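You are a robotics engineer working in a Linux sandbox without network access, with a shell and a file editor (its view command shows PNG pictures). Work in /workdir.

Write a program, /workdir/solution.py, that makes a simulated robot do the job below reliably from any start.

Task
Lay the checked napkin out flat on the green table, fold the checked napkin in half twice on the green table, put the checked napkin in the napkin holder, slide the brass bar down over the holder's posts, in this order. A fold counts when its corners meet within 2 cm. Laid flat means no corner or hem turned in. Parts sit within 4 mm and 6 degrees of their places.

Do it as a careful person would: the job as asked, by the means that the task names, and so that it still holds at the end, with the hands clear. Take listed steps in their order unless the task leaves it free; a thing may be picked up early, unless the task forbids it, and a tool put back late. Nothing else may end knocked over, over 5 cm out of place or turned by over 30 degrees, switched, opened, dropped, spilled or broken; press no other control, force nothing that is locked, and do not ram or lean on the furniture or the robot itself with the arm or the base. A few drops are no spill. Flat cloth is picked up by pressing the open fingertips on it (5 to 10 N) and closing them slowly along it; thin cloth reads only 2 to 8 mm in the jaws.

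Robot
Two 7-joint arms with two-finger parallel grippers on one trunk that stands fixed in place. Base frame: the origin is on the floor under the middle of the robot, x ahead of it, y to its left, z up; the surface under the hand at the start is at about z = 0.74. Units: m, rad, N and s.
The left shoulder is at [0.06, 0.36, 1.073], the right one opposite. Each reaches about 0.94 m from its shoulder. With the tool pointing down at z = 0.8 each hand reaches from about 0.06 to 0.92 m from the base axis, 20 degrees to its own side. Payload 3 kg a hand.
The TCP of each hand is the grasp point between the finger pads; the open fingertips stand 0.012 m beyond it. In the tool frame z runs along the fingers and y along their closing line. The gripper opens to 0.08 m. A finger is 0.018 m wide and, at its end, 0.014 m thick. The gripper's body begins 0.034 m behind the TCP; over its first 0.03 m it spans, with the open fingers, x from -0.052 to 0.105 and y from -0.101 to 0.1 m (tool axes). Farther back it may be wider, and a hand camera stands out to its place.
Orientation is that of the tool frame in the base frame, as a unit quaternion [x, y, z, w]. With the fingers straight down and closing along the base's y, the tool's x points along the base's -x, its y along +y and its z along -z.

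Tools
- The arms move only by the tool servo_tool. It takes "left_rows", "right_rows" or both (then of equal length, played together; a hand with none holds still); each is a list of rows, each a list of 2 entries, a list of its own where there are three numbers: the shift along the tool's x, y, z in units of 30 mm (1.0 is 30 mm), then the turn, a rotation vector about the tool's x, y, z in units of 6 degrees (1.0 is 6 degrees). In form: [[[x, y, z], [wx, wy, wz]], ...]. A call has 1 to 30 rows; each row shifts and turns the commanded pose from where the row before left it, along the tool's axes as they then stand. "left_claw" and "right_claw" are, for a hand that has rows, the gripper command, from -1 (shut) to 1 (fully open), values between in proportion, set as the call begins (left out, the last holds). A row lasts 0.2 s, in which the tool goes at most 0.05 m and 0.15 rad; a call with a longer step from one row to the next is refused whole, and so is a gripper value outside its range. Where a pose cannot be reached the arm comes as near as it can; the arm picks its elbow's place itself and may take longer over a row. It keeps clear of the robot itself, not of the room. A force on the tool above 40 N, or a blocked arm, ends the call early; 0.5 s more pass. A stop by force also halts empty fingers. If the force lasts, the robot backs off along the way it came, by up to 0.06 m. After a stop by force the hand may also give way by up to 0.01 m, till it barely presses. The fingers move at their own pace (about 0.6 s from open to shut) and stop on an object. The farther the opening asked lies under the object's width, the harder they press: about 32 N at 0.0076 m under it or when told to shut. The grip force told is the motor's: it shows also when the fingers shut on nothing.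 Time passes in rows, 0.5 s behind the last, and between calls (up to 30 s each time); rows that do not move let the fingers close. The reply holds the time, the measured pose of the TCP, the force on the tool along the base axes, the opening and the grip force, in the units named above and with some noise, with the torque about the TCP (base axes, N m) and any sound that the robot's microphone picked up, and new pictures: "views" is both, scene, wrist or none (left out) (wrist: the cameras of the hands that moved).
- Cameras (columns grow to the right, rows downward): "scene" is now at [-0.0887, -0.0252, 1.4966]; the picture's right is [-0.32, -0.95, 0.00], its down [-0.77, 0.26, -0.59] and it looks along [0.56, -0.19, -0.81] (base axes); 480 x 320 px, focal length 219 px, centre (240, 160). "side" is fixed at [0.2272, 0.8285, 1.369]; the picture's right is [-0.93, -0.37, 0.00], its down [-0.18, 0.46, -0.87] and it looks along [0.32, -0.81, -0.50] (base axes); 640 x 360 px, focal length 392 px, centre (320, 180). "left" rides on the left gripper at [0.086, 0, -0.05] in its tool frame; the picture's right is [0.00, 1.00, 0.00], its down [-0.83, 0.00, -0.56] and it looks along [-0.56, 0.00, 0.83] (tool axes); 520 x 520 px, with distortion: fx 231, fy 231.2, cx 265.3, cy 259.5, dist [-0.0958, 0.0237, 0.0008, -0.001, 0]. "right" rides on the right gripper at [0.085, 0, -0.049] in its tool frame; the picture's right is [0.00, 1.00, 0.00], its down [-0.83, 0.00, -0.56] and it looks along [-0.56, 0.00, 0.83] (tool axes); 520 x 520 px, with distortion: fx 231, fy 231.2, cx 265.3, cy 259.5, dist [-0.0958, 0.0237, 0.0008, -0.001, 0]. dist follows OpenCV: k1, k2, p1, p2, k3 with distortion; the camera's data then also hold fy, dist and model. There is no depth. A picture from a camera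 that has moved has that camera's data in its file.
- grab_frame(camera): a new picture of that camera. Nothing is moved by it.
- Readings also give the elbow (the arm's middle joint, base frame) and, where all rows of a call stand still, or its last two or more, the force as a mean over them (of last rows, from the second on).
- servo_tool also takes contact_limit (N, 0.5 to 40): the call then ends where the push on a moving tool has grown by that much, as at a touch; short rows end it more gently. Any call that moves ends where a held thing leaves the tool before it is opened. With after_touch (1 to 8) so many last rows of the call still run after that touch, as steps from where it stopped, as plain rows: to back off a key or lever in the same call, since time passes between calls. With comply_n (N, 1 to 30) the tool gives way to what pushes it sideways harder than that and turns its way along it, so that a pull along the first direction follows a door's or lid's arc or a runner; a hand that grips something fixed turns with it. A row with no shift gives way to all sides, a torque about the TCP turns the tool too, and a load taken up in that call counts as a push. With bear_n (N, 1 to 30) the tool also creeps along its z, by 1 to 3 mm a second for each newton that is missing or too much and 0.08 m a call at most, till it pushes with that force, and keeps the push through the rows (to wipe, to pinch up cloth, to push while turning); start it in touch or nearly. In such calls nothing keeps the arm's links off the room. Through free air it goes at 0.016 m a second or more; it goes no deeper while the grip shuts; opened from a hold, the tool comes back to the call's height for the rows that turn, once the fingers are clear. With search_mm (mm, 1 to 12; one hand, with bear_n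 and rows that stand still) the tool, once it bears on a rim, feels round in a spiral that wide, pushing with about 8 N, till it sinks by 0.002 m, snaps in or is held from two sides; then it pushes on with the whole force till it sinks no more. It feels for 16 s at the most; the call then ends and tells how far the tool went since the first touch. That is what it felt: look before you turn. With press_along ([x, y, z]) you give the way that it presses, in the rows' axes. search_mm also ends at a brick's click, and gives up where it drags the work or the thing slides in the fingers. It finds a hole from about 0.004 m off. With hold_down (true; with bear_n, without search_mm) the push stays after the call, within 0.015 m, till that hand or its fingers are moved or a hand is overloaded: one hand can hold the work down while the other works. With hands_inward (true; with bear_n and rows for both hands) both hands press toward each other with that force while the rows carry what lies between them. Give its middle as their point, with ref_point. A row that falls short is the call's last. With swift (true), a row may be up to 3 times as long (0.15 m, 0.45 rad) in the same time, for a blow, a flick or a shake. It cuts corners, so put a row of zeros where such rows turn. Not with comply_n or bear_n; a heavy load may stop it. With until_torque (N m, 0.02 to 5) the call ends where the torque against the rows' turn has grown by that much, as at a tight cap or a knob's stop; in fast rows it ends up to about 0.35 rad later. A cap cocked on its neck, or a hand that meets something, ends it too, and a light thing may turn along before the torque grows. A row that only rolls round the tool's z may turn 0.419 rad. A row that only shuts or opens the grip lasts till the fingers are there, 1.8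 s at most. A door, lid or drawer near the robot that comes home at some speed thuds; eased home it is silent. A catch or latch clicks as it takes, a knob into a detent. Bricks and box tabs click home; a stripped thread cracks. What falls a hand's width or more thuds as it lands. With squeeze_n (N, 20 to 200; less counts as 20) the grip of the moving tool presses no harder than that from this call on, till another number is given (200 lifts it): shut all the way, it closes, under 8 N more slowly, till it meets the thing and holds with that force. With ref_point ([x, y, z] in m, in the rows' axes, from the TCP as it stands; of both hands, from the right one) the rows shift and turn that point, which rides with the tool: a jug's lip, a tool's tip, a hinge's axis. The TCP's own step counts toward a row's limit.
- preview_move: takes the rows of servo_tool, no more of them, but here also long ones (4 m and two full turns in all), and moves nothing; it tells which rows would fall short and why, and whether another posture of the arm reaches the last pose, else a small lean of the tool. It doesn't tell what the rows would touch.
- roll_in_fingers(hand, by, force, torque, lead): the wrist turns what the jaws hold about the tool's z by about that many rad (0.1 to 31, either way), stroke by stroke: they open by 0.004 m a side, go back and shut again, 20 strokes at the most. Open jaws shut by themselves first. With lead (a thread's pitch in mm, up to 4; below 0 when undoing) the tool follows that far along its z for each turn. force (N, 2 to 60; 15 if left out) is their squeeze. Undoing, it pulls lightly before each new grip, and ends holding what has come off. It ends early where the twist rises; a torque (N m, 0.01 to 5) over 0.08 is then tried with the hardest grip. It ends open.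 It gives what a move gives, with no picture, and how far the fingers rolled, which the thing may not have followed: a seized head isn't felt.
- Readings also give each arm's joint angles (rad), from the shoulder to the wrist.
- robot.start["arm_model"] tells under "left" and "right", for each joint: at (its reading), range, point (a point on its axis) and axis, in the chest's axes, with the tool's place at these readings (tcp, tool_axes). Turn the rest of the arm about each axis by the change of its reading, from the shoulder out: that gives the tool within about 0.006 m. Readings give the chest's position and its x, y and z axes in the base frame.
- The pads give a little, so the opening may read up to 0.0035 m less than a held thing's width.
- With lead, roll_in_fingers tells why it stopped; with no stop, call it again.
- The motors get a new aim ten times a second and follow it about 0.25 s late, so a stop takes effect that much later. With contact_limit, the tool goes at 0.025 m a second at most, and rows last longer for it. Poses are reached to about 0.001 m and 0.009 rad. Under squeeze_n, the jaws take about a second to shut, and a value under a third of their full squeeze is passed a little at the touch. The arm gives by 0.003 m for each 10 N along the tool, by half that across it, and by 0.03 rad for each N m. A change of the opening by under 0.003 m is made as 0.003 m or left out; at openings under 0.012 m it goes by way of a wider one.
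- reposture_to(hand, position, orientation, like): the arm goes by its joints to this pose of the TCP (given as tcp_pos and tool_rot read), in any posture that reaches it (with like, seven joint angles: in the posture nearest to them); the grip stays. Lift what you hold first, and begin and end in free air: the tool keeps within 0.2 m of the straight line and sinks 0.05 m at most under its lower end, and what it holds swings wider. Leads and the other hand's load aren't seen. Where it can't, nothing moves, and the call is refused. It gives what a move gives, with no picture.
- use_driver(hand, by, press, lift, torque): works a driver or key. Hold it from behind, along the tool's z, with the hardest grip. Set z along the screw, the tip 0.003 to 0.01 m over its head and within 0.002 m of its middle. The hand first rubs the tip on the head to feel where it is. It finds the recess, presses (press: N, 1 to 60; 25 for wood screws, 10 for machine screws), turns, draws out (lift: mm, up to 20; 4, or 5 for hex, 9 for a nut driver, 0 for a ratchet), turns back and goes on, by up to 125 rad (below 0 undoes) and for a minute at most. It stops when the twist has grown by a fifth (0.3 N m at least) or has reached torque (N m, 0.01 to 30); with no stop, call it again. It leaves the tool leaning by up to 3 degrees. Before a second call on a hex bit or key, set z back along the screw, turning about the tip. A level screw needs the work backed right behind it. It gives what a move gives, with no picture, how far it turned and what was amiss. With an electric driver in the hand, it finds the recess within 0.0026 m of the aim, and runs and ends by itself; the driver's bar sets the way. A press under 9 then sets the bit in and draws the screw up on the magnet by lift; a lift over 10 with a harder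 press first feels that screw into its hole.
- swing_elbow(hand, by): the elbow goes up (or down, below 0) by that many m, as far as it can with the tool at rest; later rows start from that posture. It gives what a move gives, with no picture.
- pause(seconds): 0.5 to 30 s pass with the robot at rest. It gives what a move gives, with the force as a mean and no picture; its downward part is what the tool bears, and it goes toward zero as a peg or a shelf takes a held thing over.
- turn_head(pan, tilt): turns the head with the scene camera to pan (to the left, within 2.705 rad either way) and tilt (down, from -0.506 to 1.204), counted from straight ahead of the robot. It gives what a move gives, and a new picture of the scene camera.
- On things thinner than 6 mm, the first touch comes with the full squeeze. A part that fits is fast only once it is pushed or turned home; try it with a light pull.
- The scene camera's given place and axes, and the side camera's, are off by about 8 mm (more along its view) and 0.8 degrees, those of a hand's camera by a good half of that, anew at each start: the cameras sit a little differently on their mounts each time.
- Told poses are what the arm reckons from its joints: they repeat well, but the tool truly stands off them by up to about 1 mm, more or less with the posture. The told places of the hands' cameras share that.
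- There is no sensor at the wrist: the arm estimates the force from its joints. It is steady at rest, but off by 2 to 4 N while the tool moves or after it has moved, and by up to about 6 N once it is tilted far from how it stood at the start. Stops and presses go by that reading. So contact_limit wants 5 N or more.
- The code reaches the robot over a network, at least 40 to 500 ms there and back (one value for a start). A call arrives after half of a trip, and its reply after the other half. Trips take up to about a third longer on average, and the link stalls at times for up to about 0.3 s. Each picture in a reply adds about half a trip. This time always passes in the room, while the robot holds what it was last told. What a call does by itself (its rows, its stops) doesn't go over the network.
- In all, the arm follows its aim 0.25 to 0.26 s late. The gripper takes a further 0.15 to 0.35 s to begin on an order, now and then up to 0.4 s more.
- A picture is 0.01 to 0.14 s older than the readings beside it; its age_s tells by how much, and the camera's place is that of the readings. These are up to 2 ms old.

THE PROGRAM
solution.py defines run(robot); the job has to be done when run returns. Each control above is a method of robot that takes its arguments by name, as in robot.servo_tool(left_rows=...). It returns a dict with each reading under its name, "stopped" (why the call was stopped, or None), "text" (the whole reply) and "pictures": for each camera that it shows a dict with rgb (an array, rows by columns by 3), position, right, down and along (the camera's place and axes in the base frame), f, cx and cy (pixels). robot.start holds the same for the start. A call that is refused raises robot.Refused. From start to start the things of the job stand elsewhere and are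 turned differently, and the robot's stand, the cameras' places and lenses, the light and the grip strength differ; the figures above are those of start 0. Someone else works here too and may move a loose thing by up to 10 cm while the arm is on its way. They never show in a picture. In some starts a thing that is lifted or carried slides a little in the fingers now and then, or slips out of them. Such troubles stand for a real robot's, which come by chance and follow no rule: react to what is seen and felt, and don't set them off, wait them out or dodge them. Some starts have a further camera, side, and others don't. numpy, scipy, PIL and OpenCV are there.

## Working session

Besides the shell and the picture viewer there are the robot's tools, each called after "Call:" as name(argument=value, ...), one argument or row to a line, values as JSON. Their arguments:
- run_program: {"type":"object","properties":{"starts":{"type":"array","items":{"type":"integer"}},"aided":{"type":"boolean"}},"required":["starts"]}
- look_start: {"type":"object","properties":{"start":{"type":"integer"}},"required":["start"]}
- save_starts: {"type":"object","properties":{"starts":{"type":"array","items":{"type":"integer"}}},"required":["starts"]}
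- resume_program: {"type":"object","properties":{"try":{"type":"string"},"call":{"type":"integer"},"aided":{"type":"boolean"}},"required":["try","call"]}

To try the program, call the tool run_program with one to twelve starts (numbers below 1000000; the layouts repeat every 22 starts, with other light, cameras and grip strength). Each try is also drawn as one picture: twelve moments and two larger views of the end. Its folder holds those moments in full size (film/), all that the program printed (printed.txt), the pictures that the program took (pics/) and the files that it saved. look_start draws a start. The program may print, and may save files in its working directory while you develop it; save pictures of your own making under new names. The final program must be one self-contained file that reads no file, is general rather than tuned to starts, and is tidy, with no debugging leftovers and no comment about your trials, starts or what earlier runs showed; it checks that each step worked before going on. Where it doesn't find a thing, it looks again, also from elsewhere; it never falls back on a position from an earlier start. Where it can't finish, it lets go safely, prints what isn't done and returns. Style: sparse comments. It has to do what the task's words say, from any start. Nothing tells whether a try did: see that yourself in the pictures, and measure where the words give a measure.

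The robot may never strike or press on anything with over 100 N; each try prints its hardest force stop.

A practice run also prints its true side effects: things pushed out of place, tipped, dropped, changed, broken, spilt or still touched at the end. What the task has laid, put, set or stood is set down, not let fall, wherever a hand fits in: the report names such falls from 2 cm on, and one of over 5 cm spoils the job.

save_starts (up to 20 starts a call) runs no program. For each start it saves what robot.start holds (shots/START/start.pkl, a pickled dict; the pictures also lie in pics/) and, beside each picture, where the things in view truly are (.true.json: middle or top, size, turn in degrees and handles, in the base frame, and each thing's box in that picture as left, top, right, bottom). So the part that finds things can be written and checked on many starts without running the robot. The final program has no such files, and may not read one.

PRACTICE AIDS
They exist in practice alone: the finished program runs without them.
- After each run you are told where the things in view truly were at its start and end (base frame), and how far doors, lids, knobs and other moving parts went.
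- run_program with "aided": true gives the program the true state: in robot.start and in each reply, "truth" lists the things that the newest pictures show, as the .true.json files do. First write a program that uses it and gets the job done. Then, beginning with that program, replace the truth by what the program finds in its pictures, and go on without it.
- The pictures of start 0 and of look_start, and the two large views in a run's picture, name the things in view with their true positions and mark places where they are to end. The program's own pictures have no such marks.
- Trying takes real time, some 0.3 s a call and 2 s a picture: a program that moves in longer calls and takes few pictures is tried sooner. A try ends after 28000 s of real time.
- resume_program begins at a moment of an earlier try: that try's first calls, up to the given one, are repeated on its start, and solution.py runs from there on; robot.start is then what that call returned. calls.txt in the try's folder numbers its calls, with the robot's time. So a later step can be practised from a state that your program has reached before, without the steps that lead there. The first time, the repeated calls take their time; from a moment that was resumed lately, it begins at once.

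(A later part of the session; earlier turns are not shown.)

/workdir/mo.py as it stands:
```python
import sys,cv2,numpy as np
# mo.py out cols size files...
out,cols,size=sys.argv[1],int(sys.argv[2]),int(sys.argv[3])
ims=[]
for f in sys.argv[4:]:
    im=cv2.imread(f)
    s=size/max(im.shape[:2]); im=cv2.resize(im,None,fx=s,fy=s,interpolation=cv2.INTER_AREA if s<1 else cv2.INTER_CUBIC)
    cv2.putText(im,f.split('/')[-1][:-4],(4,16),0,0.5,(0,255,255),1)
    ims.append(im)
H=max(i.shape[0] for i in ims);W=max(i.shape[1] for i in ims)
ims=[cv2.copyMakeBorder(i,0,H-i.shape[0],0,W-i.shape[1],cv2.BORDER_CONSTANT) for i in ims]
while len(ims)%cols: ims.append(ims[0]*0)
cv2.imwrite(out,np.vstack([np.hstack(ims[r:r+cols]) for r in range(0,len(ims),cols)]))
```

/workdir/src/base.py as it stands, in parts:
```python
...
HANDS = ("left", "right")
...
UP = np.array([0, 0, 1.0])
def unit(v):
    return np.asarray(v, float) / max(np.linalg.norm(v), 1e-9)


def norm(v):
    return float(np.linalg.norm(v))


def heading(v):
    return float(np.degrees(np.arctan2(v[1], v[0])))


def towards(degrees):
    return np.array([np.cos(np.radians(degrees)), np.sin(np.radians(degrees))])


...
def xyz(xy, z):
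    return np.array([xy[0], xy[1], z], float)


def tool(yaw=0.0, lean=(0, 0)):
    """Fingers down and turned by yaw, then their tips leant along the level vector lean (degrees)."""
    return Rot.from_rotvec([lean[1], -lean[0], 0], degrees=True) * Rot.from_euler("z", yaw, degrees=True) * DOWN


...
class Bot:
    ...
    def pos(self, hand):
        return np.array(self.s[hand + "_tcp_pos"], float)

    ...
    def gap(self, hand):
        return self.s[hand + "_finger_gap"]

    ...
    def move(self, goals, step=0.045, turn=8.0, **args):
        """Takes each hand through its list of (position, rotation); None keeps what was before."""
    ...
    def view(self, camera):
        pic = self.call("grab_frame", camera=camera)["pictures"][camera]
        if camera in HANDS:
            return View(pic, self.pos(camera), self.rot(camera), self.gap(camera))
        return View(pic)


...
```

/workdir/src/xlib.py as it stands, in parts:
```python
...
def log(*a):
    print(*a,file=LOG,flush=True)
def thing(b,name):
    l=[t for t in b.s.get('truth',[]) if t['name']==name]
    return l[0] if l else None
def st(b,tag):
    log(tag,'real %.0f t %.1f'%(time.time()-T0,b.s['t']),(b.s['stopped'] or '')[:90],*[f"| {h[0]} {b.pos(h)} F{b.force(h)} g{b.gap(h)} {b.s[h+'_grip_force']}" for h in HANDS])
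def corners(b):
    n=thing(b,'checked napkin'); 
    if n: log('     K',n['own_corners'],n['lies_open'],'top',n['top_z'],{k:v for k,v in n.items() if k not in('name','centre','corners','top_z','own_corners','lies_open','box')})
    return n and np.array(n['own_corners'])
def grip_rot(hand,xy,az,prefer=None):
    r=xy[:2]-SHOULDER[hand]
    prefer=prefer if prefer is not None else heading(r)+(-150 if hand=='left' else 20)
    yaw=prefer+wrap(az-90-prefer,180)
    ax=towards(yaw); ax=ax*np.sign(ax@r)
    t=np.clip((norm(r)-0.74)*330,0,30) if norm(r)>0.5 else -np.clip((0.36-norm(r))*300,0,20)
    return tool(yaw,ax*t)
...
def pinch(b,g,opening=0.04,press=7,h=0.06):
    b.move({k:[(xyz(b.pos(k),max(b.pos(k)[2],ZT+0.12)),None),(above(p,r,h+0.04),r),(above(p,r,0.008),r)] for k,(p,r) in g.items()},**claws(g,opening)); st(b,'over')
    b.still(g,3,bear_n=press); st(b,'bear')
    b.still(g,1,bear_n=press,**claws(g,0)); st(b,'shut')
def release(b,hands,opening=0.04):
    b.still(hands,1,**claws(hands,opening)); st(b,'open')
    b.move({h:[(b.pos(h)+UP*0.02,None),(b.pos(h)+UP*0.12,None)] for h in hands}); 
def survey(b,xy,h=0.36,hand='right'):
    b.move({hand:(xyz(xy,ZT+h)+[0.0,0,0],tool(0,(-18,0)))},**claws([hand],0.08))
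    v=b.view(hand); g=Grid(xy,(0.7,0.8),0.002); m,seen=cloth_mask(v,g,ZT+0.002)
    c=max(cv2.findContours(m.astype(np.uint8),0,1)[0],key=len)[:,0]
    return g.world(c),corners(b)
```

```bash
cd /workdir; ls runs; cat runs/005_start2/log.txt | cut -c1-230; tail -qn1 runs/005*/log.txt; grep -h '^laid' runs/005*/log.txt | cut -c1-40
```

```text
003_start0
004_start0
004_start1
004_start2
004_start3
005_start14
005_start18
005_start2
005_start3
005_start5
005_start7
     K [[0.65, -0.701, 0.741], [0.567, -0.777, 0.741], [0.573, -0.781, 0.778], [0.492, -0.62, 0.741]] 0.26 top 0.796 {}
over real 7 t 9.4  | l [0.42 0.   1.  ] F[ 0.5 -0.1  1.8] g0.0801 0.0 | r [ 0.503 -0.642  0.76 ] F[ 2.  -0.2  2.2] g0.0399 0.0
bear real 10 t 10.8  | l [0.42 0.   1.  ] F[ 0.6 -0.4  1.7] g0.0801 0.1 | r [ 0.503 -0.642  0.757] F[2.2 0.2 3.3] g0.0399 0.7
shut real 15 t 13.0  | l [0.42 0.   1.  ] F[ 0.5 -0.3  1.6] g0.0801 0.0 | r [ 0.503 -0.643  0.755] F[-0.3  1.3  7.8] g0.0 32.7
kite real 20 t 19.7  | l [0.42 0.   1.  ] F[ 0.8 -0.2  2.2] g0.0801 0.1 | r [ 0.283 -0.297  0.764] F[1.  0.1 0.8] g0.0 32.5
open real 21 t 21.1  | l [ 0.42 -0.    1.  ] F[0.8 0.  2.2] g0.0801 0.0 | r [ 0.283 -0.297  0.764] F[0.9 0.1 0.7] g0.0399 0.2
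     K [[0.648, -0.697, 0.75], [0.567, -0.777, 0.742], [0.557, -0.769, 0.775], [0.481, -0.61, 0.741]] 0.27 top 0.793 {}
p,q [ 0.482 -0.635] [ 0.545 -0.813]
over real 27 t 29.4  | l [ 0.453 -0.423  0.891] F[-0.1  0.3  2.5] g0.0399 0.1 | r [ 0.506 -0.747  0.905] F[ 0.9 -1.1  2. ] g0.0399 0.1
bear real 28 t 30.8  | l [ 0.453 -0.424  0.889] F[-0.2  0.1  3. ] g0.0399 0.0 | r [ 0.506 -0.746  0.901] F[ 1.3 -0.4  2. ] g0.0399 0.1
shut real 29 t 32.2  | l [ 0.453 -0.424  0.888] F[-0.3 -0.1  3.3] g0.0 33.2 | r [ 0.505 -0.746  0.901] F[ 1.  -0.1  2.3] g0.0 32.9
hang real 31 t 33.6  | l [ 0.452 -0.422  0.977] F[-1.3 -0.5  3.3] g0.0 33.0 | r [ 0.505 -0.746  1.021] F[0.3 0.6 1.7] g0.0 33.4
     K [[0.648, -0.697, 0.75], [0.567, -0.777, 0.742], [0.557, -0.769, 0.775], [0.481, -0.61, 0.741]] 0.27 top 0.793 {}
laid real 37 t 40.1  | l [ 0.43  -0.289  0.922] F[0.3 0.1 1.3] g0.0 33.5 | r [ 0.479 -0.471  0.903] F[ 1.6 -0.9  1. ] g0.0 33.0
open real 39 t 41.7  | l [ 0.43  -0.288  0.922] F[0.4 0.6 1.6] g0.0 33.5 | r [ 0.479 -0.471  0.902] F[ 1.5 -1.1  0.4] g0.0399 0.0
     K [[0.648, -0.697, 0.75], [0.567, -0.777, 0.742], [0.557, -0.769, 0.775], [0.481, -0.61, 0.741]] 0.27 top 0.793 {}
over real 46 t 48.7  | l [ 0.42  -0.304  0.974] F[-0.1 -0.4  3. ] g0.0 0.0 | r [ 0.624 -0.7    0.757] F[0.9 0.2 2.4] g0.0399 0.1
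bear real 50 t 50.1  | l [ 0.42  -0.304  0.974] F[-0.3 -0.2  3.2] g0.0 0.1 | r [ 0.624 -0.7    0.756] F[1.4 0.6 5.3] g0.0399 0.1
shut real 56 t 51.9  | l [ 0.42  -0.304  0.974] F[-0.5 -0.5  3.2] g0.0 0.1 | r [ 0.624 -0.7    0.755] F[0.3 0.3 7.6] g0.0123 41.3
hang real 68 t 54.8  | l [ 0.551 -0.246  1.15 ] F[-1.1 -1.   2. ] g0.0 0.1 | r [ 0.706 -0.666  1.147] F[ 2.2 -1.   0.5] g0.0123 41.5
     K [[0.731, -0.67, 1.109], [0.672, -0.678, 0.905], [0.629, -0.676, 0.828], [0.721, -0.676, 0.948]] 0.11 top 1.157 {}
laid real 88 t 59.8  | l [ 0.262 -0.347  0.767] F[ 0.6 -0.2  2. ] g0.0 0.1 | r [ 0.395 -0.778  0.758] F[ 0.6 -1.2  1.6] g0.0123 41.6
open real 92 t 61.2  | l [ 0.262 -0.347  0.767] F[ 0.2 -0.2  1.7] g0.0399 0.0 | r [ 0.394 -0.778  0.758] F[ 0.7 -1.6  1.4] g0.0403 0.1
     K [[0.431, -0.729, 0.781], [0.618, -0.719, 0.758], [0.632, -0.676, 0.741], [0.568, -0.71, 0.751]] 0.3 top 0.794 {}
     K [[0.351, -0.308, 0.743], [0.524, -0.305, 0.743], [0.465, -0.339, 0.743], [0.252, -0.34, 0.702]] 0.32 top 0.795 {}
     K [[0.437, -0.521, 0.742], [0.469, -0.619, 0.741], [0.514, -0.321, 0.749], [0.257, -0.281, 0.743]] 0.65 top 0.774 {}
     K [[0.431, -0.729, 0.781], [0.618, -0.719, 0.758], [0.632, -0.676, 0.741], [0.568, -0.71, 0.751]] 0.3 top 0.794 {}
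     K [[0.369, -0.424, 0.742], [0.472, -0.437, 0.768], [0.512, -0.383, 0.748], [0.285, -0.273, 0.741]] 0.32 top 0.805 {}
     K [[0.462, -0.476, 0.741], [0.599, -0.517, 0.742], [0.349, -0.664, 0.745], [0.217, -0.489, 0.747]] 0.61 top 0.764 {}
     K [[0.474, -0.799, 0.774], [0.575, -0.774, 0.74], [0.558, -0.655, 0.763], [0.556, -0.665, 0.748]] 0.26 top 0.789 {}
laid real 85 t 40.7  | l [ 0.29  -0.357 
laid real 141 t 62.2  | l [ 0.303 -0.352
laid real 117 t 52.3  | l [ 0.259 -0.353
laid real 160 t 68.9  | l [ 0.269 -0.35 
laid real 37 t 40.1  | l [ 0.43  -0.289 
laid real 88 t 59.8  | l [ 0.262 -0.347 
laid real 97 t 42.5  | l [ 0.26  -0.35  
laid real 137 t 59.2  | l [ 0.285 -0.342
laid real 80 t 38.6  | l [ 0.254 -0.402 
laid real 139 t 61.0  | l [ 0.254 -0.402
laid real 27 t 36.7  | l [ 0.444 -0.284 
laid real 87 t 56.6  | l [ 0.26  -0.349 
```

```bash
cd /workdir; for s in 3 5 7 14 18; do echo "== $s"; grep -E '^(shut|hang|laid|p,q)|stopped' runs/005_start$s/log.txt | sed -E 's/real [0-9]+ //' | cut -c1-215; done
```

```text
== 3
shut t 11.8  | l [0.42 0.   1.  ] F[0.9 2.1 0. ] g0.08 0.0 | r [ 0.491 -0.672  0.754] F[ 0.7 -0.3  7.4] g0.0025 26.2
p,q [ 0.255 -0.273] [ 0.376 -0.528]
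shut t 34.4  | l [ 0.256 -0.273  0.757] F[-1.   1.7 10.6] g0.0081 12.4 | r [ 0.376 -0.528  0.756] F[ 0.1 -0.8  6.2] g0.0022 25.6
hang t 38.1  | l [ 0.552 -0.246  1.144] F[-0.8 -0.5 -1.5] g0.0019 26.0 | r [ 0.651 -0.508  1.147] F[ 0.5  0.  -0.2] g0.0022 26.2
laid t 42.5  | l [ 0.26  -0.35   0.772] F[-2.   1.1  0.7] g0.0019 25.9 | r [ 0.338 -0.623  0.763] F[1.2 0.8 0.4] g0.0022 26.4
shut t 55.8  | l [ 0.26  -0.35   0.772] F[0.2 1.8 1.4] g0.0019 26.1 | r [ 0.49  -0.316  0.754] F[ 0.9 -2.   6.9] g0.009 24.8
hang t 58.1  | l [ 0.268 -0.348  0.976] F[-0.4  0.2  0.4] g0.0022 26.0 | r [ 0.503 -0.331  0.969] F[-2.   0.8  1.1] g0.0022 7.1
laid t 59.2  | l [ 0.285 -0.342  0.981] F[-1.7  0.8  2.1] g0.0019 26.3 | r [ 0.516 -0.344  0.981] F[-0.9  0.3  0.7] g0.0022 7.3
== 5
shut t 11.7  | l [0.42  0.    1.001] F[ 1.2 -0.2  0.5] g0.0799 0.1 | r [ 0.442 -0.704  0.754] F[ 1.8 -0.7  7.7] g0.0017 34.1
p,q [ 0.281 -0.357] [ 0.368 -0.631]
shut t 29.5  | l [ 0.279 -0.354  0.753] F[3.3 6.7 6.3] g0.002 34.2 | r [ 0.368 -0.633  0.754] F[-2.8 -0.2 12.4] g0.0021 33.8
hang t 33.6  | l [ 0.551 -0.295  1.146] F[ 2.5 -0.7  0.4] g0.002 34.0 | r [ 0.652 -0.567  1.147] F[-0.7 -0.7 -1.7] g0.0021 33.6
laid t 38.6  | l [ 0.254 -0.402  0.767] F[ 1.8 -0.4  0.3] g0.002 33.7 | r [ 0.342 -0.675  0.761] F[ 1.5 -1.4 -1.4] g0.0021 34.6
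shut t 53.6  | l [ 0.253 -0.401  0.767] F[ 0.2  0.9 -1.4] g0.002 34.2 | r [ 0.499 -0.457  0.754] F[ 0.  -2.1  7. ] g0.0031 5.5
hang t 55.1  | l [ 0.252 -0.403  0.891] F[ 2.3  1.5 -2. ] g0.002 33.9 | r [ 0.498 -0.458  0.91 ] F[-0.1 -0.5 -0.7] g0.002 34.4
laid t 61.0  | l [ 0.254 -0.402  0.763] F[ 1.9  0.  -3.7] g0.002 34.0 | r [ 0.328 -0.644  0.758] F[ 1.6 -0.9 -0.5] g0.002 34.9
== 7
shut t 11.4  | l [ 0.42 -0.    1.  ] F[-0.6 -0.7  0.3] g0.0801 0.0 | r [ 0.477 -0.644  0.756] F[0.7 1.2 1.8] g0.0 25.8
p,q [ 0.466 -0.651] [ 0.561 -0.81 ]
shut t 29.2  | l [ 0.431 -0.436  0.887] F[ 0.3 -0.4 -0.1] g0.0 25.8 | r [ 0.519 -0.744  0.903] F[ 1.2 -0.6  1. ] g0.0 25.5
hang t 30.3  | l [ 0.431 -0.435  0.957] F[ 0.3 -0.6 -1.2] g0.0 26.1 | r [ 0.519 -0.744  0.982] F[ 0.7 -1.2  1.7] g0.0 25.7
laid t 36.7  | l [ 0.444 -0.284  0.943] F[-4.2  2.   2.2] g0.0 25.5 | r [ 0.497 -0.461  0.925] F[ 3.6 -1.5 -1.4] g0.0 25.9
shut t 47.4  | l [ 0.435 -0.298  0.995] F[-0.8 -0.9  0.3] g0.0 0.1 | r [ 0.667 -0.705  0.756] F[-0.5 -0.3  5. ] g0.0111 33.3
hang t 51.2  | l [ 0.552 -0.244  1.151] F[-0.3 -0.9 -0.7] g0.0 0.1 | r [ 0.711 -0.684  1.148] F[-0.4  0.6  0.6] g0.003 6.7
laid t 56.6  | l [ 0.26  -0.349  0.768] F[-1.5 -0.8 -0.5] g0.0 0.1 | r [ 0.404 -0.799  0.759] F[3.  0.5 8.1] g0.003 6.9
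== 14
shut t 11.5  | l [ 0.42  -0.     1.001] F[-0.3 -1.9  2.1] g0.0799 0.2 | r [ 0.529 -0.602  0.755] F[-0.1 -0.2  7.1] g0.0017 44.1
p,q [ 0.321 -0.346] [ 0.342 -0.577]
shut t 31.9 stopped in row 1 (right hand): the force on the tool passed its limit at 40 N (the reading | l [ 0.321 -0.345  0.757] F[-1.1 -2.2  3.4] g0.002 6.4 | r [ 0.343 -0.578  0.754] F[-1.6 -1.9  4.6] g0.0007 0.1
hang t 36.0  | l [ 0.601 -0.244  1.15 ] F[-0.3 -1.6  1.3] g0.002 5.8 | r [ 0.681 -0.462  1.15 ] F[-1.7 -0.1  1.2] g0.0007 0.1
laid t 40.7  | l [ 0.29  -0.357  0.763] F[ 0.  -2.7  0.7] g0.002 5.8 | r [ 0.371 -0.575  0.762] F[-0.1 -1.  -0.8] g0.0007 0.0
shut t 57.7  | l [ 0.287 -0.357  0.763] F[-4.9 -3.4  1.8] g0.002 5.6 | r [ 0.487 -0.334  0.755] F[ 3.4 -0.6  5.9] g0.0023 8.2
hang t 60.9  | l [ 0.294 -0.356  0.966] F[ 0.  -1.8  1.3] g0.002 6.0 | r [ 0.503 -0.346  0.973] F[-1.7  0.6 -1.1] g0.0023 8.7
laid t 62.2  | l [ 0.303 -0.352  0.969] F[ 0.2 -2.   0.9] g0.002 6.2 | r [ 0.52  -0.355  0.984] F[-1.1 -0.9 -0.3] g0.0023 8.4
== 18
shut t 16.5  | l [0.42  0.001 0.999] F[-1.7  0.9 -0.6] g0.08 0.1 | r [ 0.435 -0.655  0.753] F[ 0.6 -1.1  5.5] g0.0022 6.1
p,q [ 0.276 -0.313] [ 0.324 -0.6  ]
shut t 42.3  | l [ 0.276 -0.315  0.754] F[0.  0.7 8.4] g0.0029 10.9 | r [ 0.325 -0.6    0.754] F[1.  0.9 1. ] g0.0021 42.0
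hang t 46.7  | l [ 0.553 -0.244  1.145] F[-0.2  0.1 -1.9] g0.0025 9.6 | r [ 0.652 -0.518  1.147] F[0.5 0.  0.2] g0.0021 42.1
laid t 52.3  | l [ 0.259 -0.353  0.77 ] F[ 0.3 -0.7 -1.1] g0.0025 9.5 | r [ 0.343 -0.629  0.761] F[-0.5 -0.8  0.3] g0.0021 42.2
shut t 65.5  | l [ 0.259 -0.353  0.77 ] F[ 0.3 -0.4 -0.5] g0.0025 9.3 | r [ 0.466 -0.352  0.753] F[ 0.8 -2.3  6.3] g0.0016 42.3
hang t 66.7  | l [ 0.259 -0.353  0.844] F[ 0.7  0.7 -1.3] g0.0025 9.3 | r [ 0.466 -0.353  0.83 ] F[ 0.  -1.2 -0.7] g0.0016 42.3
laid t 68.9  | l [ 0.269 -0.35   0.852] F[-0.9  0.4 -1.2] g0.0025 9.7 | r [ 0.478 -0.359  0.85 ] F[0.3 0.6 0.3] g0.0016 42.0
```

```bash
cd /workdir/runs; python3 ../mo.py ../v/a.png 5 310 $(for s in 3 5 14 18; do f=($(ls 005_start$s/pics/*_right.png)); l=($(ls 005_start$s/pics/*_scene.png)); echo ${f[1]} ${l[1]} ${f[2]} ${l[2]} ${f[3]}; done)
```

```text
(no output)
```

View /workdir/v/a.png

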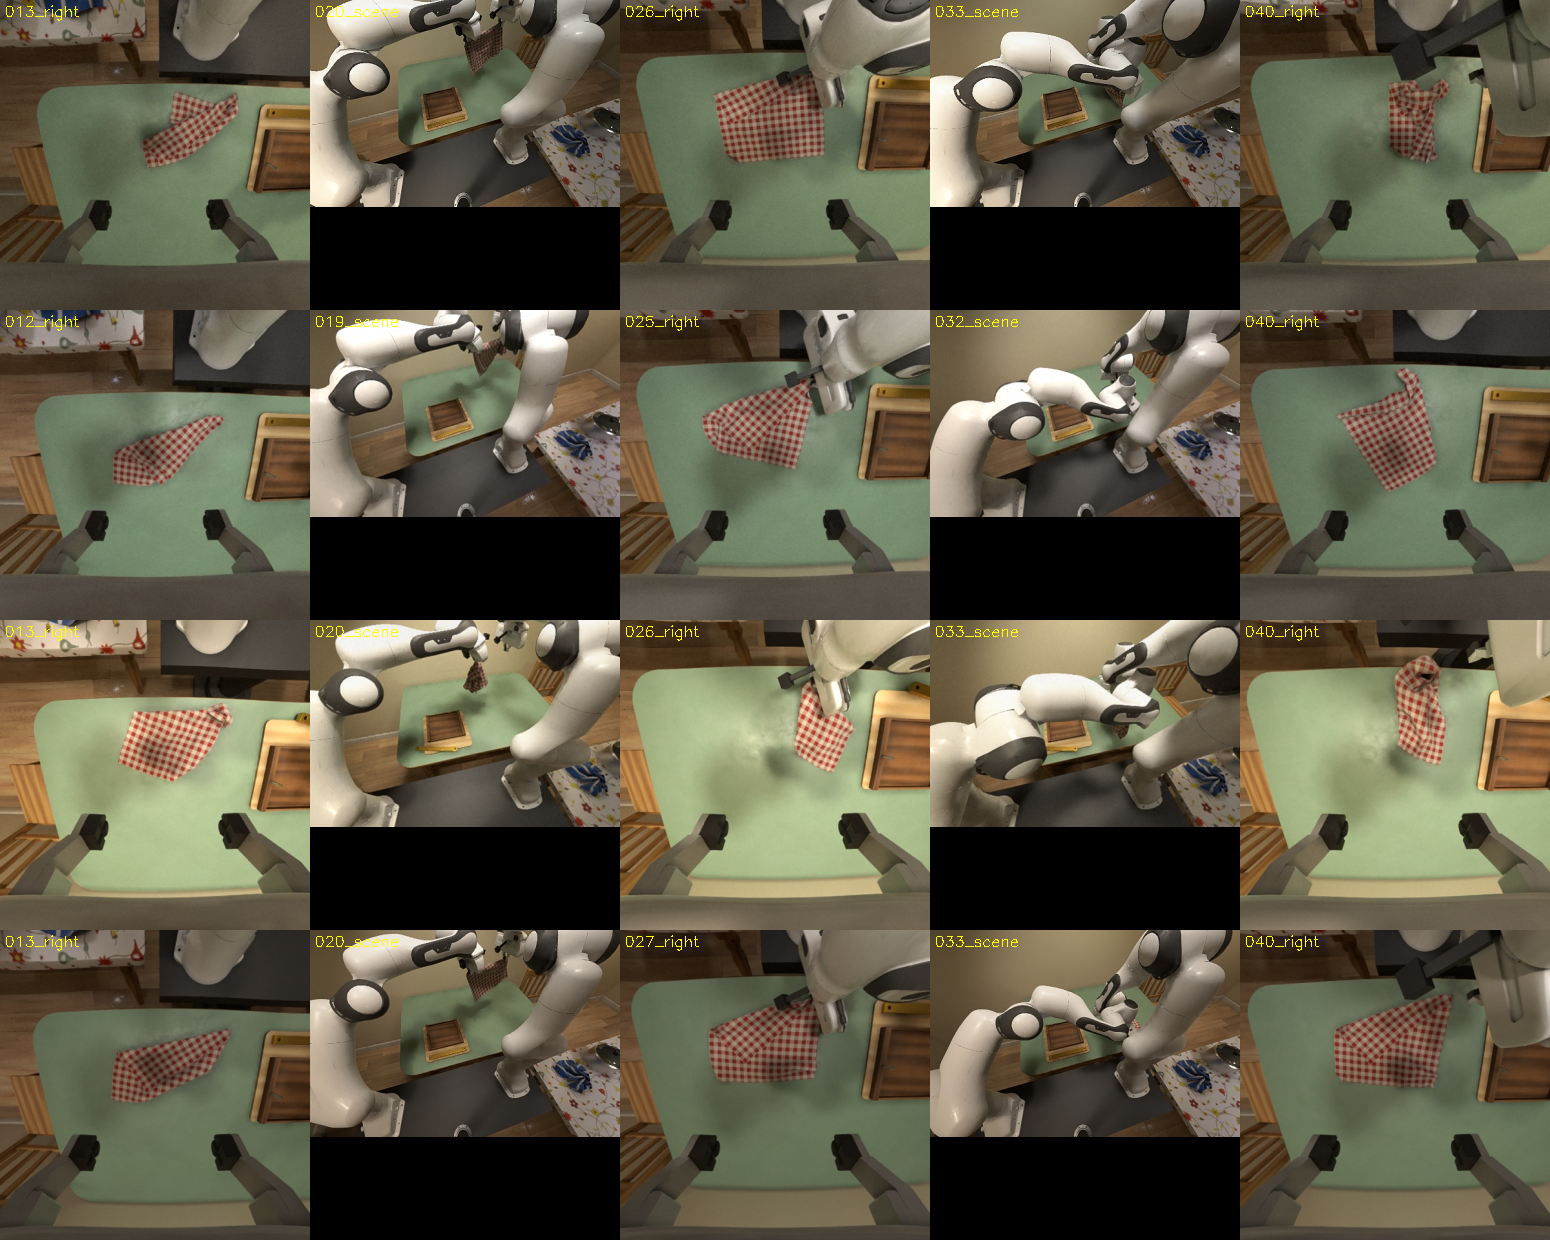

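```bash
cd /workdir; cat >> src/xlib.py <<'E'
_call=Bot.call
def _logged(self,name,**a):
    r=_call(self,name,**a)
    extra=[l for l in r['text'].split('\n') if not l.startswith(('t:','left_','right_','chest','head','left joints allow','right joints allow'))]
    if extra and name!='grab_frame': log('   !!',name,r['t'],' / '.join(extra)[:420])
    return r
Bot.call=_logged
class Frame:
    def __init__(s,b,phi=15):
        board=np.array(thing(b,'slim maple board')['centre']); s.board=board
        s.u=towards(phi); s.w=towards(phi-90); s.phi=phi
        s.far=board[:2]+[0.18,-0.185]; s.near=s.far-0.335*s.u
PARK=(xyz((0.42,0.0),1.0),tool(-200))
def lay(b,start,phi,span,end):
    u,w=towards(phi),towards(phi-90)
    way={h:[(b.pos(h)+UP*0.15,None)] for h in HANDS}
    for s,z in [(0.30,1.14),(0.30,1.07),(0.10,0.82),(0.03,0.775),(0.0,end)]:
        l=start+s*u; r=l+span*w
        way['left'].append((xyz(l,z),grip_rot('left',l,phi,-240))); way['right'].append((xyz(r,z),grip_rot('right',r,phi,90)))
    b.move({h:v[:2] for h,v in way.items()}); st(b,'hang')
    b.move({h:v[2:] for h,v in way.items()},step=0.035); st(b,'laid')
E
cat > src/e4.py <<'E'
def run(robot):
    b = Bot(robot)
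    F=Frame(b); u,w=F.u,F.w
    K=corners(b); c=np.array(thing(b,'checked napkin')['centre'])
    ia=3
    b.move({'left':PARK})
    for att in range(3):
        d=unit((c-K[ia])[:2]); p=K[ia][:2]+0.03*d
        pinch(b,{'right':(p,grip_rot('right',p,heading(d)+90*(att%2==0)))},0.06)
        if b.gap('right')>0.001: break
        b.view('right'); release(b,['right'],0.06); C,K=survey(b,c[:2])
    A=F.near+[0.08,0.04]
    b.move({'right':[(xyz(p,0.9),None),(xyz((0.6,-0.7),1.22),grip_rot('right',A,90)),(xyz((0.55,-0.68),1.1),None),(xyz(A+[0.05,-0.15],0.82),None),(xyz(A,0.765),None)]}); st(b,'kite')
    release(b,['right'],0.06)
    C,K=survey(b,A+[0.08,-0.2])
    a=K[ia][:2]; c=C.mean(0); d=unit(c-a)
    side=np.array([d[1],-d[0]])
    dist=np.linalg.norm(C-a,axis=1)
    sc=(C-a)@side-10*np.maximum(dist-0.33,0)-10*np.maximum(0.27-dist,0)
    q=C[np.argmax(sc)]; e=unit(q-a); n=np.array([-e[1],e[0]])
    q=q+0.012*n-0.015*e; p=a+0.025*d
    pinch(b,{'left':(p,grip_rot('left',p,heading(n),-240)),'right':(q,grip_rot('right',q,heading(n),90))})
    lay(b,F.near+[0.03,0.0],35,norm(q-p),0.762)
    release(b,HANDS); b.move({'left':PARK})
    C,K=survey(b,F.near+0.16*u+0.16*w)
    i=max([(ia+1)%4,(ia+3)%4],key=lambda i:K[i][:2]@u)
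    D,Cc=K[i][:2],K[(ia+2)%4][:2]
    e=unit(Cc-D); n=np.array([e[1],-e[0]])
    p,q=D+0.018*e+0.02*n,Cc-0.018*e+0.02*n
    pinch(b,{'left':(p,grip_rot('left',p,heading(n),-240)),'right':(q,grip_rot('right',q,heading(n),90))})
    b.view('left'); b.view('right')
    lay(b,F.near+0.018*w+0.02*u,15,norm(q-p),0.756)
    b.view('left'); b.view('right')
    release(b,HANDS); b.move({'left':PARK})
    C,K=survey(b,F.near+0.16*u+0.16*w)
    print(thing(b,'checked napkin')['lies_open'])
E
cat src/base.py src/vis.py src/xlib.py src/e4.py > solution.py
```

```text
(no output)
```

Call:
run_program(
  starts=[2,3,5,18],
  aided=true,
)

```text
start 2: the program ran to its end; ended at 86 s after 33 calls; force stops 2, the hardest at 43 N; side effects: none; picture: runs/006_start2/film.png
truly, at the start (base frame, m): checked napkin middle [0.547, -0.731, 0.76], its own corners [[0.65, -0.701, 0.741], [0.567, -0.777, 0.741], [0.573, -0.781, 0.778], [0.492, -0.62, 0.741]], 26% lying open; green table top [0.596, -0.3, 0.74], turned -90.0 degrees; napkin holder top [0.442, -0.02, 0.756], turned -90.0 degrees; brass bar middle [0.277, -0.02, 0.757], turned -90.0 degrees; napkin holder middle [0.442, -0.02, 0.784], turned -90.0 degrees; slim maple board middle [0.405, -0.02, 0.745], turned -90.0 degrees
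truly, at the end (base frame, m): checked napkin middle [0.384, -0.211, 0.757], its own corners [[0.44, -0.127, 0.784], [0.556, -0.19, 0.745], [0.465, -0.16, 0.771], [0.365, -0.182, 0.742]], 32% lying open; green table top [0.596, -0.3, 0.74], turned -90.0 degrees; napkin holder top [0.442, -0.02, 0.756], turned -90.0 degrees; brass bar middle [0.277, -0.02, 0.757], turned -90.0 degrees; napkin holder middle [0.442, -0.02, 0.784], turned -90.0 degrees; slim maple board middle [0.405, -0.02, 0.745], turned -90.0 degrees
0.32

start 3: the program ran to its end; ended at 79 s after 33 calls; force stops 0; side effects: none; picture: runs/006_start3/film.png
truly, at the start (base frame, m): checked napkin middle [0.598, -0.76, 0.76], its own corners [[0.698, -0.708, 0.741], [0.639, -0.82, 0.741], [0.624, -0.823, 0.756], [0.471, -0.656, 0.741]], 29% lying open; green table top [0.596, -0.3, 0.74], turned -90.0 degrees; napkin holder top [0.442, -0.02, 0.756], turned -90.0 degrees; brass bar middle [0.277, -0.02, 0.757], turned -90.0 degrees; napkin holder middle [0.442, -0.02, 0.784], turned -90.0 degrees; slim maple board middle [0.405, -0.02, 0.745], turned -90.0 degrees
truly, at the end (base frame, m): checked napkin middle [0.436, -0.362, 0.745], its own corners [[0.46, -0.253, 0.741], [0.618, -0.467, 0.741], [0.515, -0.454, 0.741], [0.269, -0.284, 0.741]], 58% lying open; green table top [0.596, -0.3, 0.74], turned -90.0 degrees; napkin holder top [0.442, -0.02, 0.756], turned -90.0 degrees; brass bar middle [0.277, -0.02, 0.757], turned -90.0 degrees; napkin holder middle [0.442, -0.02, 0.784], turned -90.0 degrees; slim maple board middle [0.405, -0.02, 0.745], turned -90.0 degrees
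0.58

start 5: the program ran to its end; ended at 85 s after 33 calls; force stops 0; side effects: none; picture: runs/006_start5/film.png
truly, at the start (base frame, m): checked napkin middle [0.522, -0.798, 0.762], its own corners [[0.618, -0.765, 0.741], [0.561, -0.866, 0.741], [0.542, -0.876, 0.783], [0.425, -0.684, 0.741]], 27% lying open; green table top [0.596, -0.35, 0.74], turned -90.0 degrees; napkin holder top [0.442, -0.07, 0.756], turned -90.0 degrees; brass bar middle [0.277, -0.07, 0.757], turned -90.0 degrees; napkin holder middle [0.442, -0.07, 0.784], turned -90.0 degrees; slim maple board middle [0.405, -0.07, 0.745], turned -90.0 degrees
truly, at the end (base frame, m): checked napkin middle [0.439, -0.447, 0.747], its own corners [[0.547, -0.364, 0.773], [0.493, -0.662, 0.742], [0.533, -0.444, 0.741], [0.318, -0.341, 0.741]], 52% lying open; green table top [0.596, -0.35, 0.74], turned -90.0 degrees; napkin holder top [0.442, -0.07, 0.756], turned -90.0 degrees; brass bar middle [0.277, -0.07, 0.757], turned -90.0 degrees; napkin holder middle [0.442, -0.07, 0.784], turned -90.0 degrees; slim maple board middle [0.405, -0.07, 0.745], turned -90.0 degrees
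0.52

start 18: the program ran to its end; ended at 83 s after 34 calls; force stops 0; side effects: none; picture: runs/006_start18/film.png
truly, at the start (base frame, m): checked napkin middle [0.545, -0.715, 0.764], its own corners [[0.604, -0.633, 0.741], [0.605, -0.749, 0.742], [0.565, -0.757, 0.748], [0.413, -0.642, 0.741]], 27% lying open; green table top [0.596, -0.3, 0.74], turned -90.0 degrees; napkin holder top [0.442, -0.02, 0.756], turned -90.0 degrees; brass bar middle [0.277, -0.02, 0.757], turned -90.0 degrees; napkin holder middle [0.442, -0.02, 0.784], turned -90.0 degrees; slim maple board middle [0.405, -0.02, 0.745], turned -90.0 degrees
truly, at the end (base frame, m): checked napkin middle [0.623, -0.405, 0.753], its own corners [[0.602, -0.223, 0.747], [0.682, -0.464, 0.741], [0.666, -0.484, 0.747], [0.541, -0.326, 0.751]], 34% lying open; green table top [0.596, -0.3, 0.74], turned -90.0 degrees; napkin holder top [0.442, -0.02, 0.756], turned -90.0 degrees; brass bar middle [0.277, -0.02, 0.757], turned -90.0 degrees; napkin holder middle [0.442, -0.02, 0.784], turned -90.0 degrees; slim maple board middle [0.405, -0.02, 0.745], turned -90.0 degrees
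0.34
```

```bash
cd /workdir; for s in 2 3 5 18; do echo "== $s"; grep -E '^(shut|laid)|!!' runs/006_start$s/log.txt | sed -E 's/real [0-9]+ //; s/F\[[^]]*\]//g' | cut -c1-330; done
```

```text
== 2
shut t 12.8  | l [ 0.42 -0.    1.  ]  g0.0801 0.0 | r [ 0.505 -0.647  0.756]  g0.0018 42.9
shut t 37.8  | l [ 0.39  -0.329  0.756]  g0.0028 6.1 | r [ 0.486 -0.54   0.754]  g0.0 33.4
laid t 46.8  | l [ 0.293 -0.29   0.762]  g0.0018 2.2 | r [ 0.427 -0.48   0.761]  g0.0 33.8
   !! servo_tool 66.0 stops so far: 1 / stopped in row 21 (left hand): the arm was blocked (hand on the other arm); the commanded pose is now the measured one
   !! servo_tool 67.4 stops so far: 1
   !! servo_tool 68.8 stops so far: 1
shut t 68.8  | l [ 0.465 -0.147  0.864]  g0.0 33.1 | r [ 0.527 -0.246  0.883]  g0.0 32.5
   !! servo_tool 73.0 stops so far: 2, the hardest at 42 N / stopped in row 10 (right hand): the force on the tool passed its limit at 42 N (the readings are from after the stop) (hand on the other arm); the commanded pose is now the measured one
   !! servo_tool 74.7 stops so far: 3, the hardest at 43 N / stopped in row 5 (right hand): the force on the tool passed its limit at 43 N (the readings are from after the stop); the commanded pose is now the measured one
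laid t 74.7 stopped in row 5 (right hand): the force on the tool passed its limit at 43 N (the reading | l [ 0.574 -0.194  1.067]  g0.0 33.1 | r [ 0.584 -0.299  1.082]  g0.0 0.0
   !! servo_tool 77.7 stops so far: 3, the hardest at 43 N
   !! servo_tool 79.2 stops so far: 3, the hardest at 43 N
   !! servo_tool 81.5 stops so far: 3, the hardest at 43 N
   !! servo_tool 85.1 stops so far: 3, the hardest at 43 N
== 3
shut t 12.4  | l [0.42  0.001 1.   ]  g0.08 0.0 | r [ 0.495 -0.676  0.753]  g0.0025 26.1
shut t 35.8  | l [ 0.349 -0.24   0.756]  g0.0065 10.4 | r [ 0.341 -0.51   0.756]  g0.0022 25.9
laid t 44.9  | l [ 0.292 -0.291  0.763]  g0.0025 25.9 | r [ 0.443 -0.507  0.763]  g0.0022 26.4
   !! servo_tool 62.0 left hand out of reach, approached as far as the arm can: row 20 (row 20: the arm is stretched; short by 0.011 m and 0.017 rad)
   !! servo_tool 63.1 left hand out of reach, approached as far as the arm can: row 2 (row 2: the arm is stretched; short by 0.0 m and 0.0 rad)
shut t 64.3  | l [ 0.461 -0.391  0.869]  g0.0 20.2 | r [ 0.578 -0.473  0.882]  g0.0 20.5
   !! servo_tool 66.2 left hand out of reach, approached as far as the arm can: row 3 (row 3: the arm is stretched; short by 0.01 m and 0.0 rad)
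   !! servo_tool 68.4 left hand out of reach, approached as far as the arm can: row 2 (row 2: the arm would meet the other arm; short by 0.017 m and 0.087 rad)
laid t 68.4  | l [ 0.476 -0.366  0.988]  g0.0 20.2 | r [ 0.581 -0.433  1.011]  g0.0 20.4
   !! servo_tool 71.4 left hand out of reach, approached as far as the arm can: row 2 (row 2: the arm would meet the other arm; short by 0.025 m and 0.0 rad)
== 5
shut t 11.9  | l [0.421 0.    1.   ]  g0.0799 0.1 | r [ 0.445 -0.707  0.754]  g0.0022 32.9
shut t 35.1  | l [ 0.329 -0.309  0.754]  g0.002 5.8 | r [ 0.382 -0.59   0.754]  g0.0022 33.7
laid t 44.0  | l [ 0.291 -0.344  0.764]  g0.0018 5.6 | r [ 0.46  -0.576  0.76 ]  g0.0022 33.8
   !! servo_tool 62.2 left hand out of reach, approached as far as the arm can: row 15 (row 15: joint 2, 7 at its end (1 is at the shoulder); short by 0.025 m and 0.0 rad)
   !! servo_tool 63.2 left hand out of reach, approached as far as the arm can: row 2 (row 2: joint 2, 7 at its end (1 is at the shoulder); short by 0.0 m and 0.0 rad)
shut t 68.8  | l [ 0.503 -0.37   0.78 ]  g0.0 26.7 | r [ 0.479 -0.638  0.753]  g0.0022 4.2
   !! servo_tool 70.3 stopped in row 3 (right hand): the held thing left the tool; the commanded pose is now the measured one
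laid t 75.7  | l [ 0.287 -0.354  0.756]  g0.0 26.5 | r [ 0.349 -0.591  0.756]  g0.0 26.2
== 18
shut t 12.3  | l [0.42  0.001 0.999]  g0.08 0.0 | r [ 0.439 -0.657  0.756]  g0.0016 42.0
shut t 34.0  | l [ 0.326 -0.287  0.754]  g0.0013 42.1 | r [ 0.414 -0.547  0.754]  g0.0018 42.0
laid t 41.8  | l [ 0.291 -0.292  0.761]  g0.0013 41.9 | r [ 0.451 -0.517  0.762]  g0.0018 42.2
shut t 69.7  | l [ 0.538 -0.278  0.755]  g0.0021 4.4 | r [ 0.504 -0.487  0.754]  g0.0029 5.0
   !! servo_tool 73.5 left hand out of reach, approached as far as the arm can: row 9 (row 9: joint 7 at its end (1 is at the shoulder); short by 0.03 m and 0.052 rad)
   !! servo_tool 74.5 left hand out of reach, approached as far as the arm can: row 1 (row 1: joint 7 at its end (1 is at the shoulder); short by 0.021 m and 0.087 rad)
laid t 74.5  | l [ 0.558 -0.249  1.038]  g0.0019 4.8 | r [ 0.611 -0.437  1.07 ]  g0.0019 1.3
   !! servo_tool 77.7 left hand out of reach, approached as far as the arm can: row 1 (row 1: joint 7 at its end (1 is at the shoulder); short by 0.015 m and 0.0 rad)
   !! servo_tool 78.7 left hand out of reach, approached as far as the arm can: row 1 (row 1: joint 7 at its end (1 is at the shoulder); short by 0.029 m and 0.122 rad)
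```

```bash
cd /workdir/runs; python3 ../mo.py ../v/a.png 4 330 $(for s in 2 3 5 18; do f=($(ls 006_start$s/pics/*_right.png)); l=($(ls 006_start$s/film/*.png)); echo ${f[1]} ${l[5]} ${f[2]} ${l[9]}; done)
```

```text
(no output)
```

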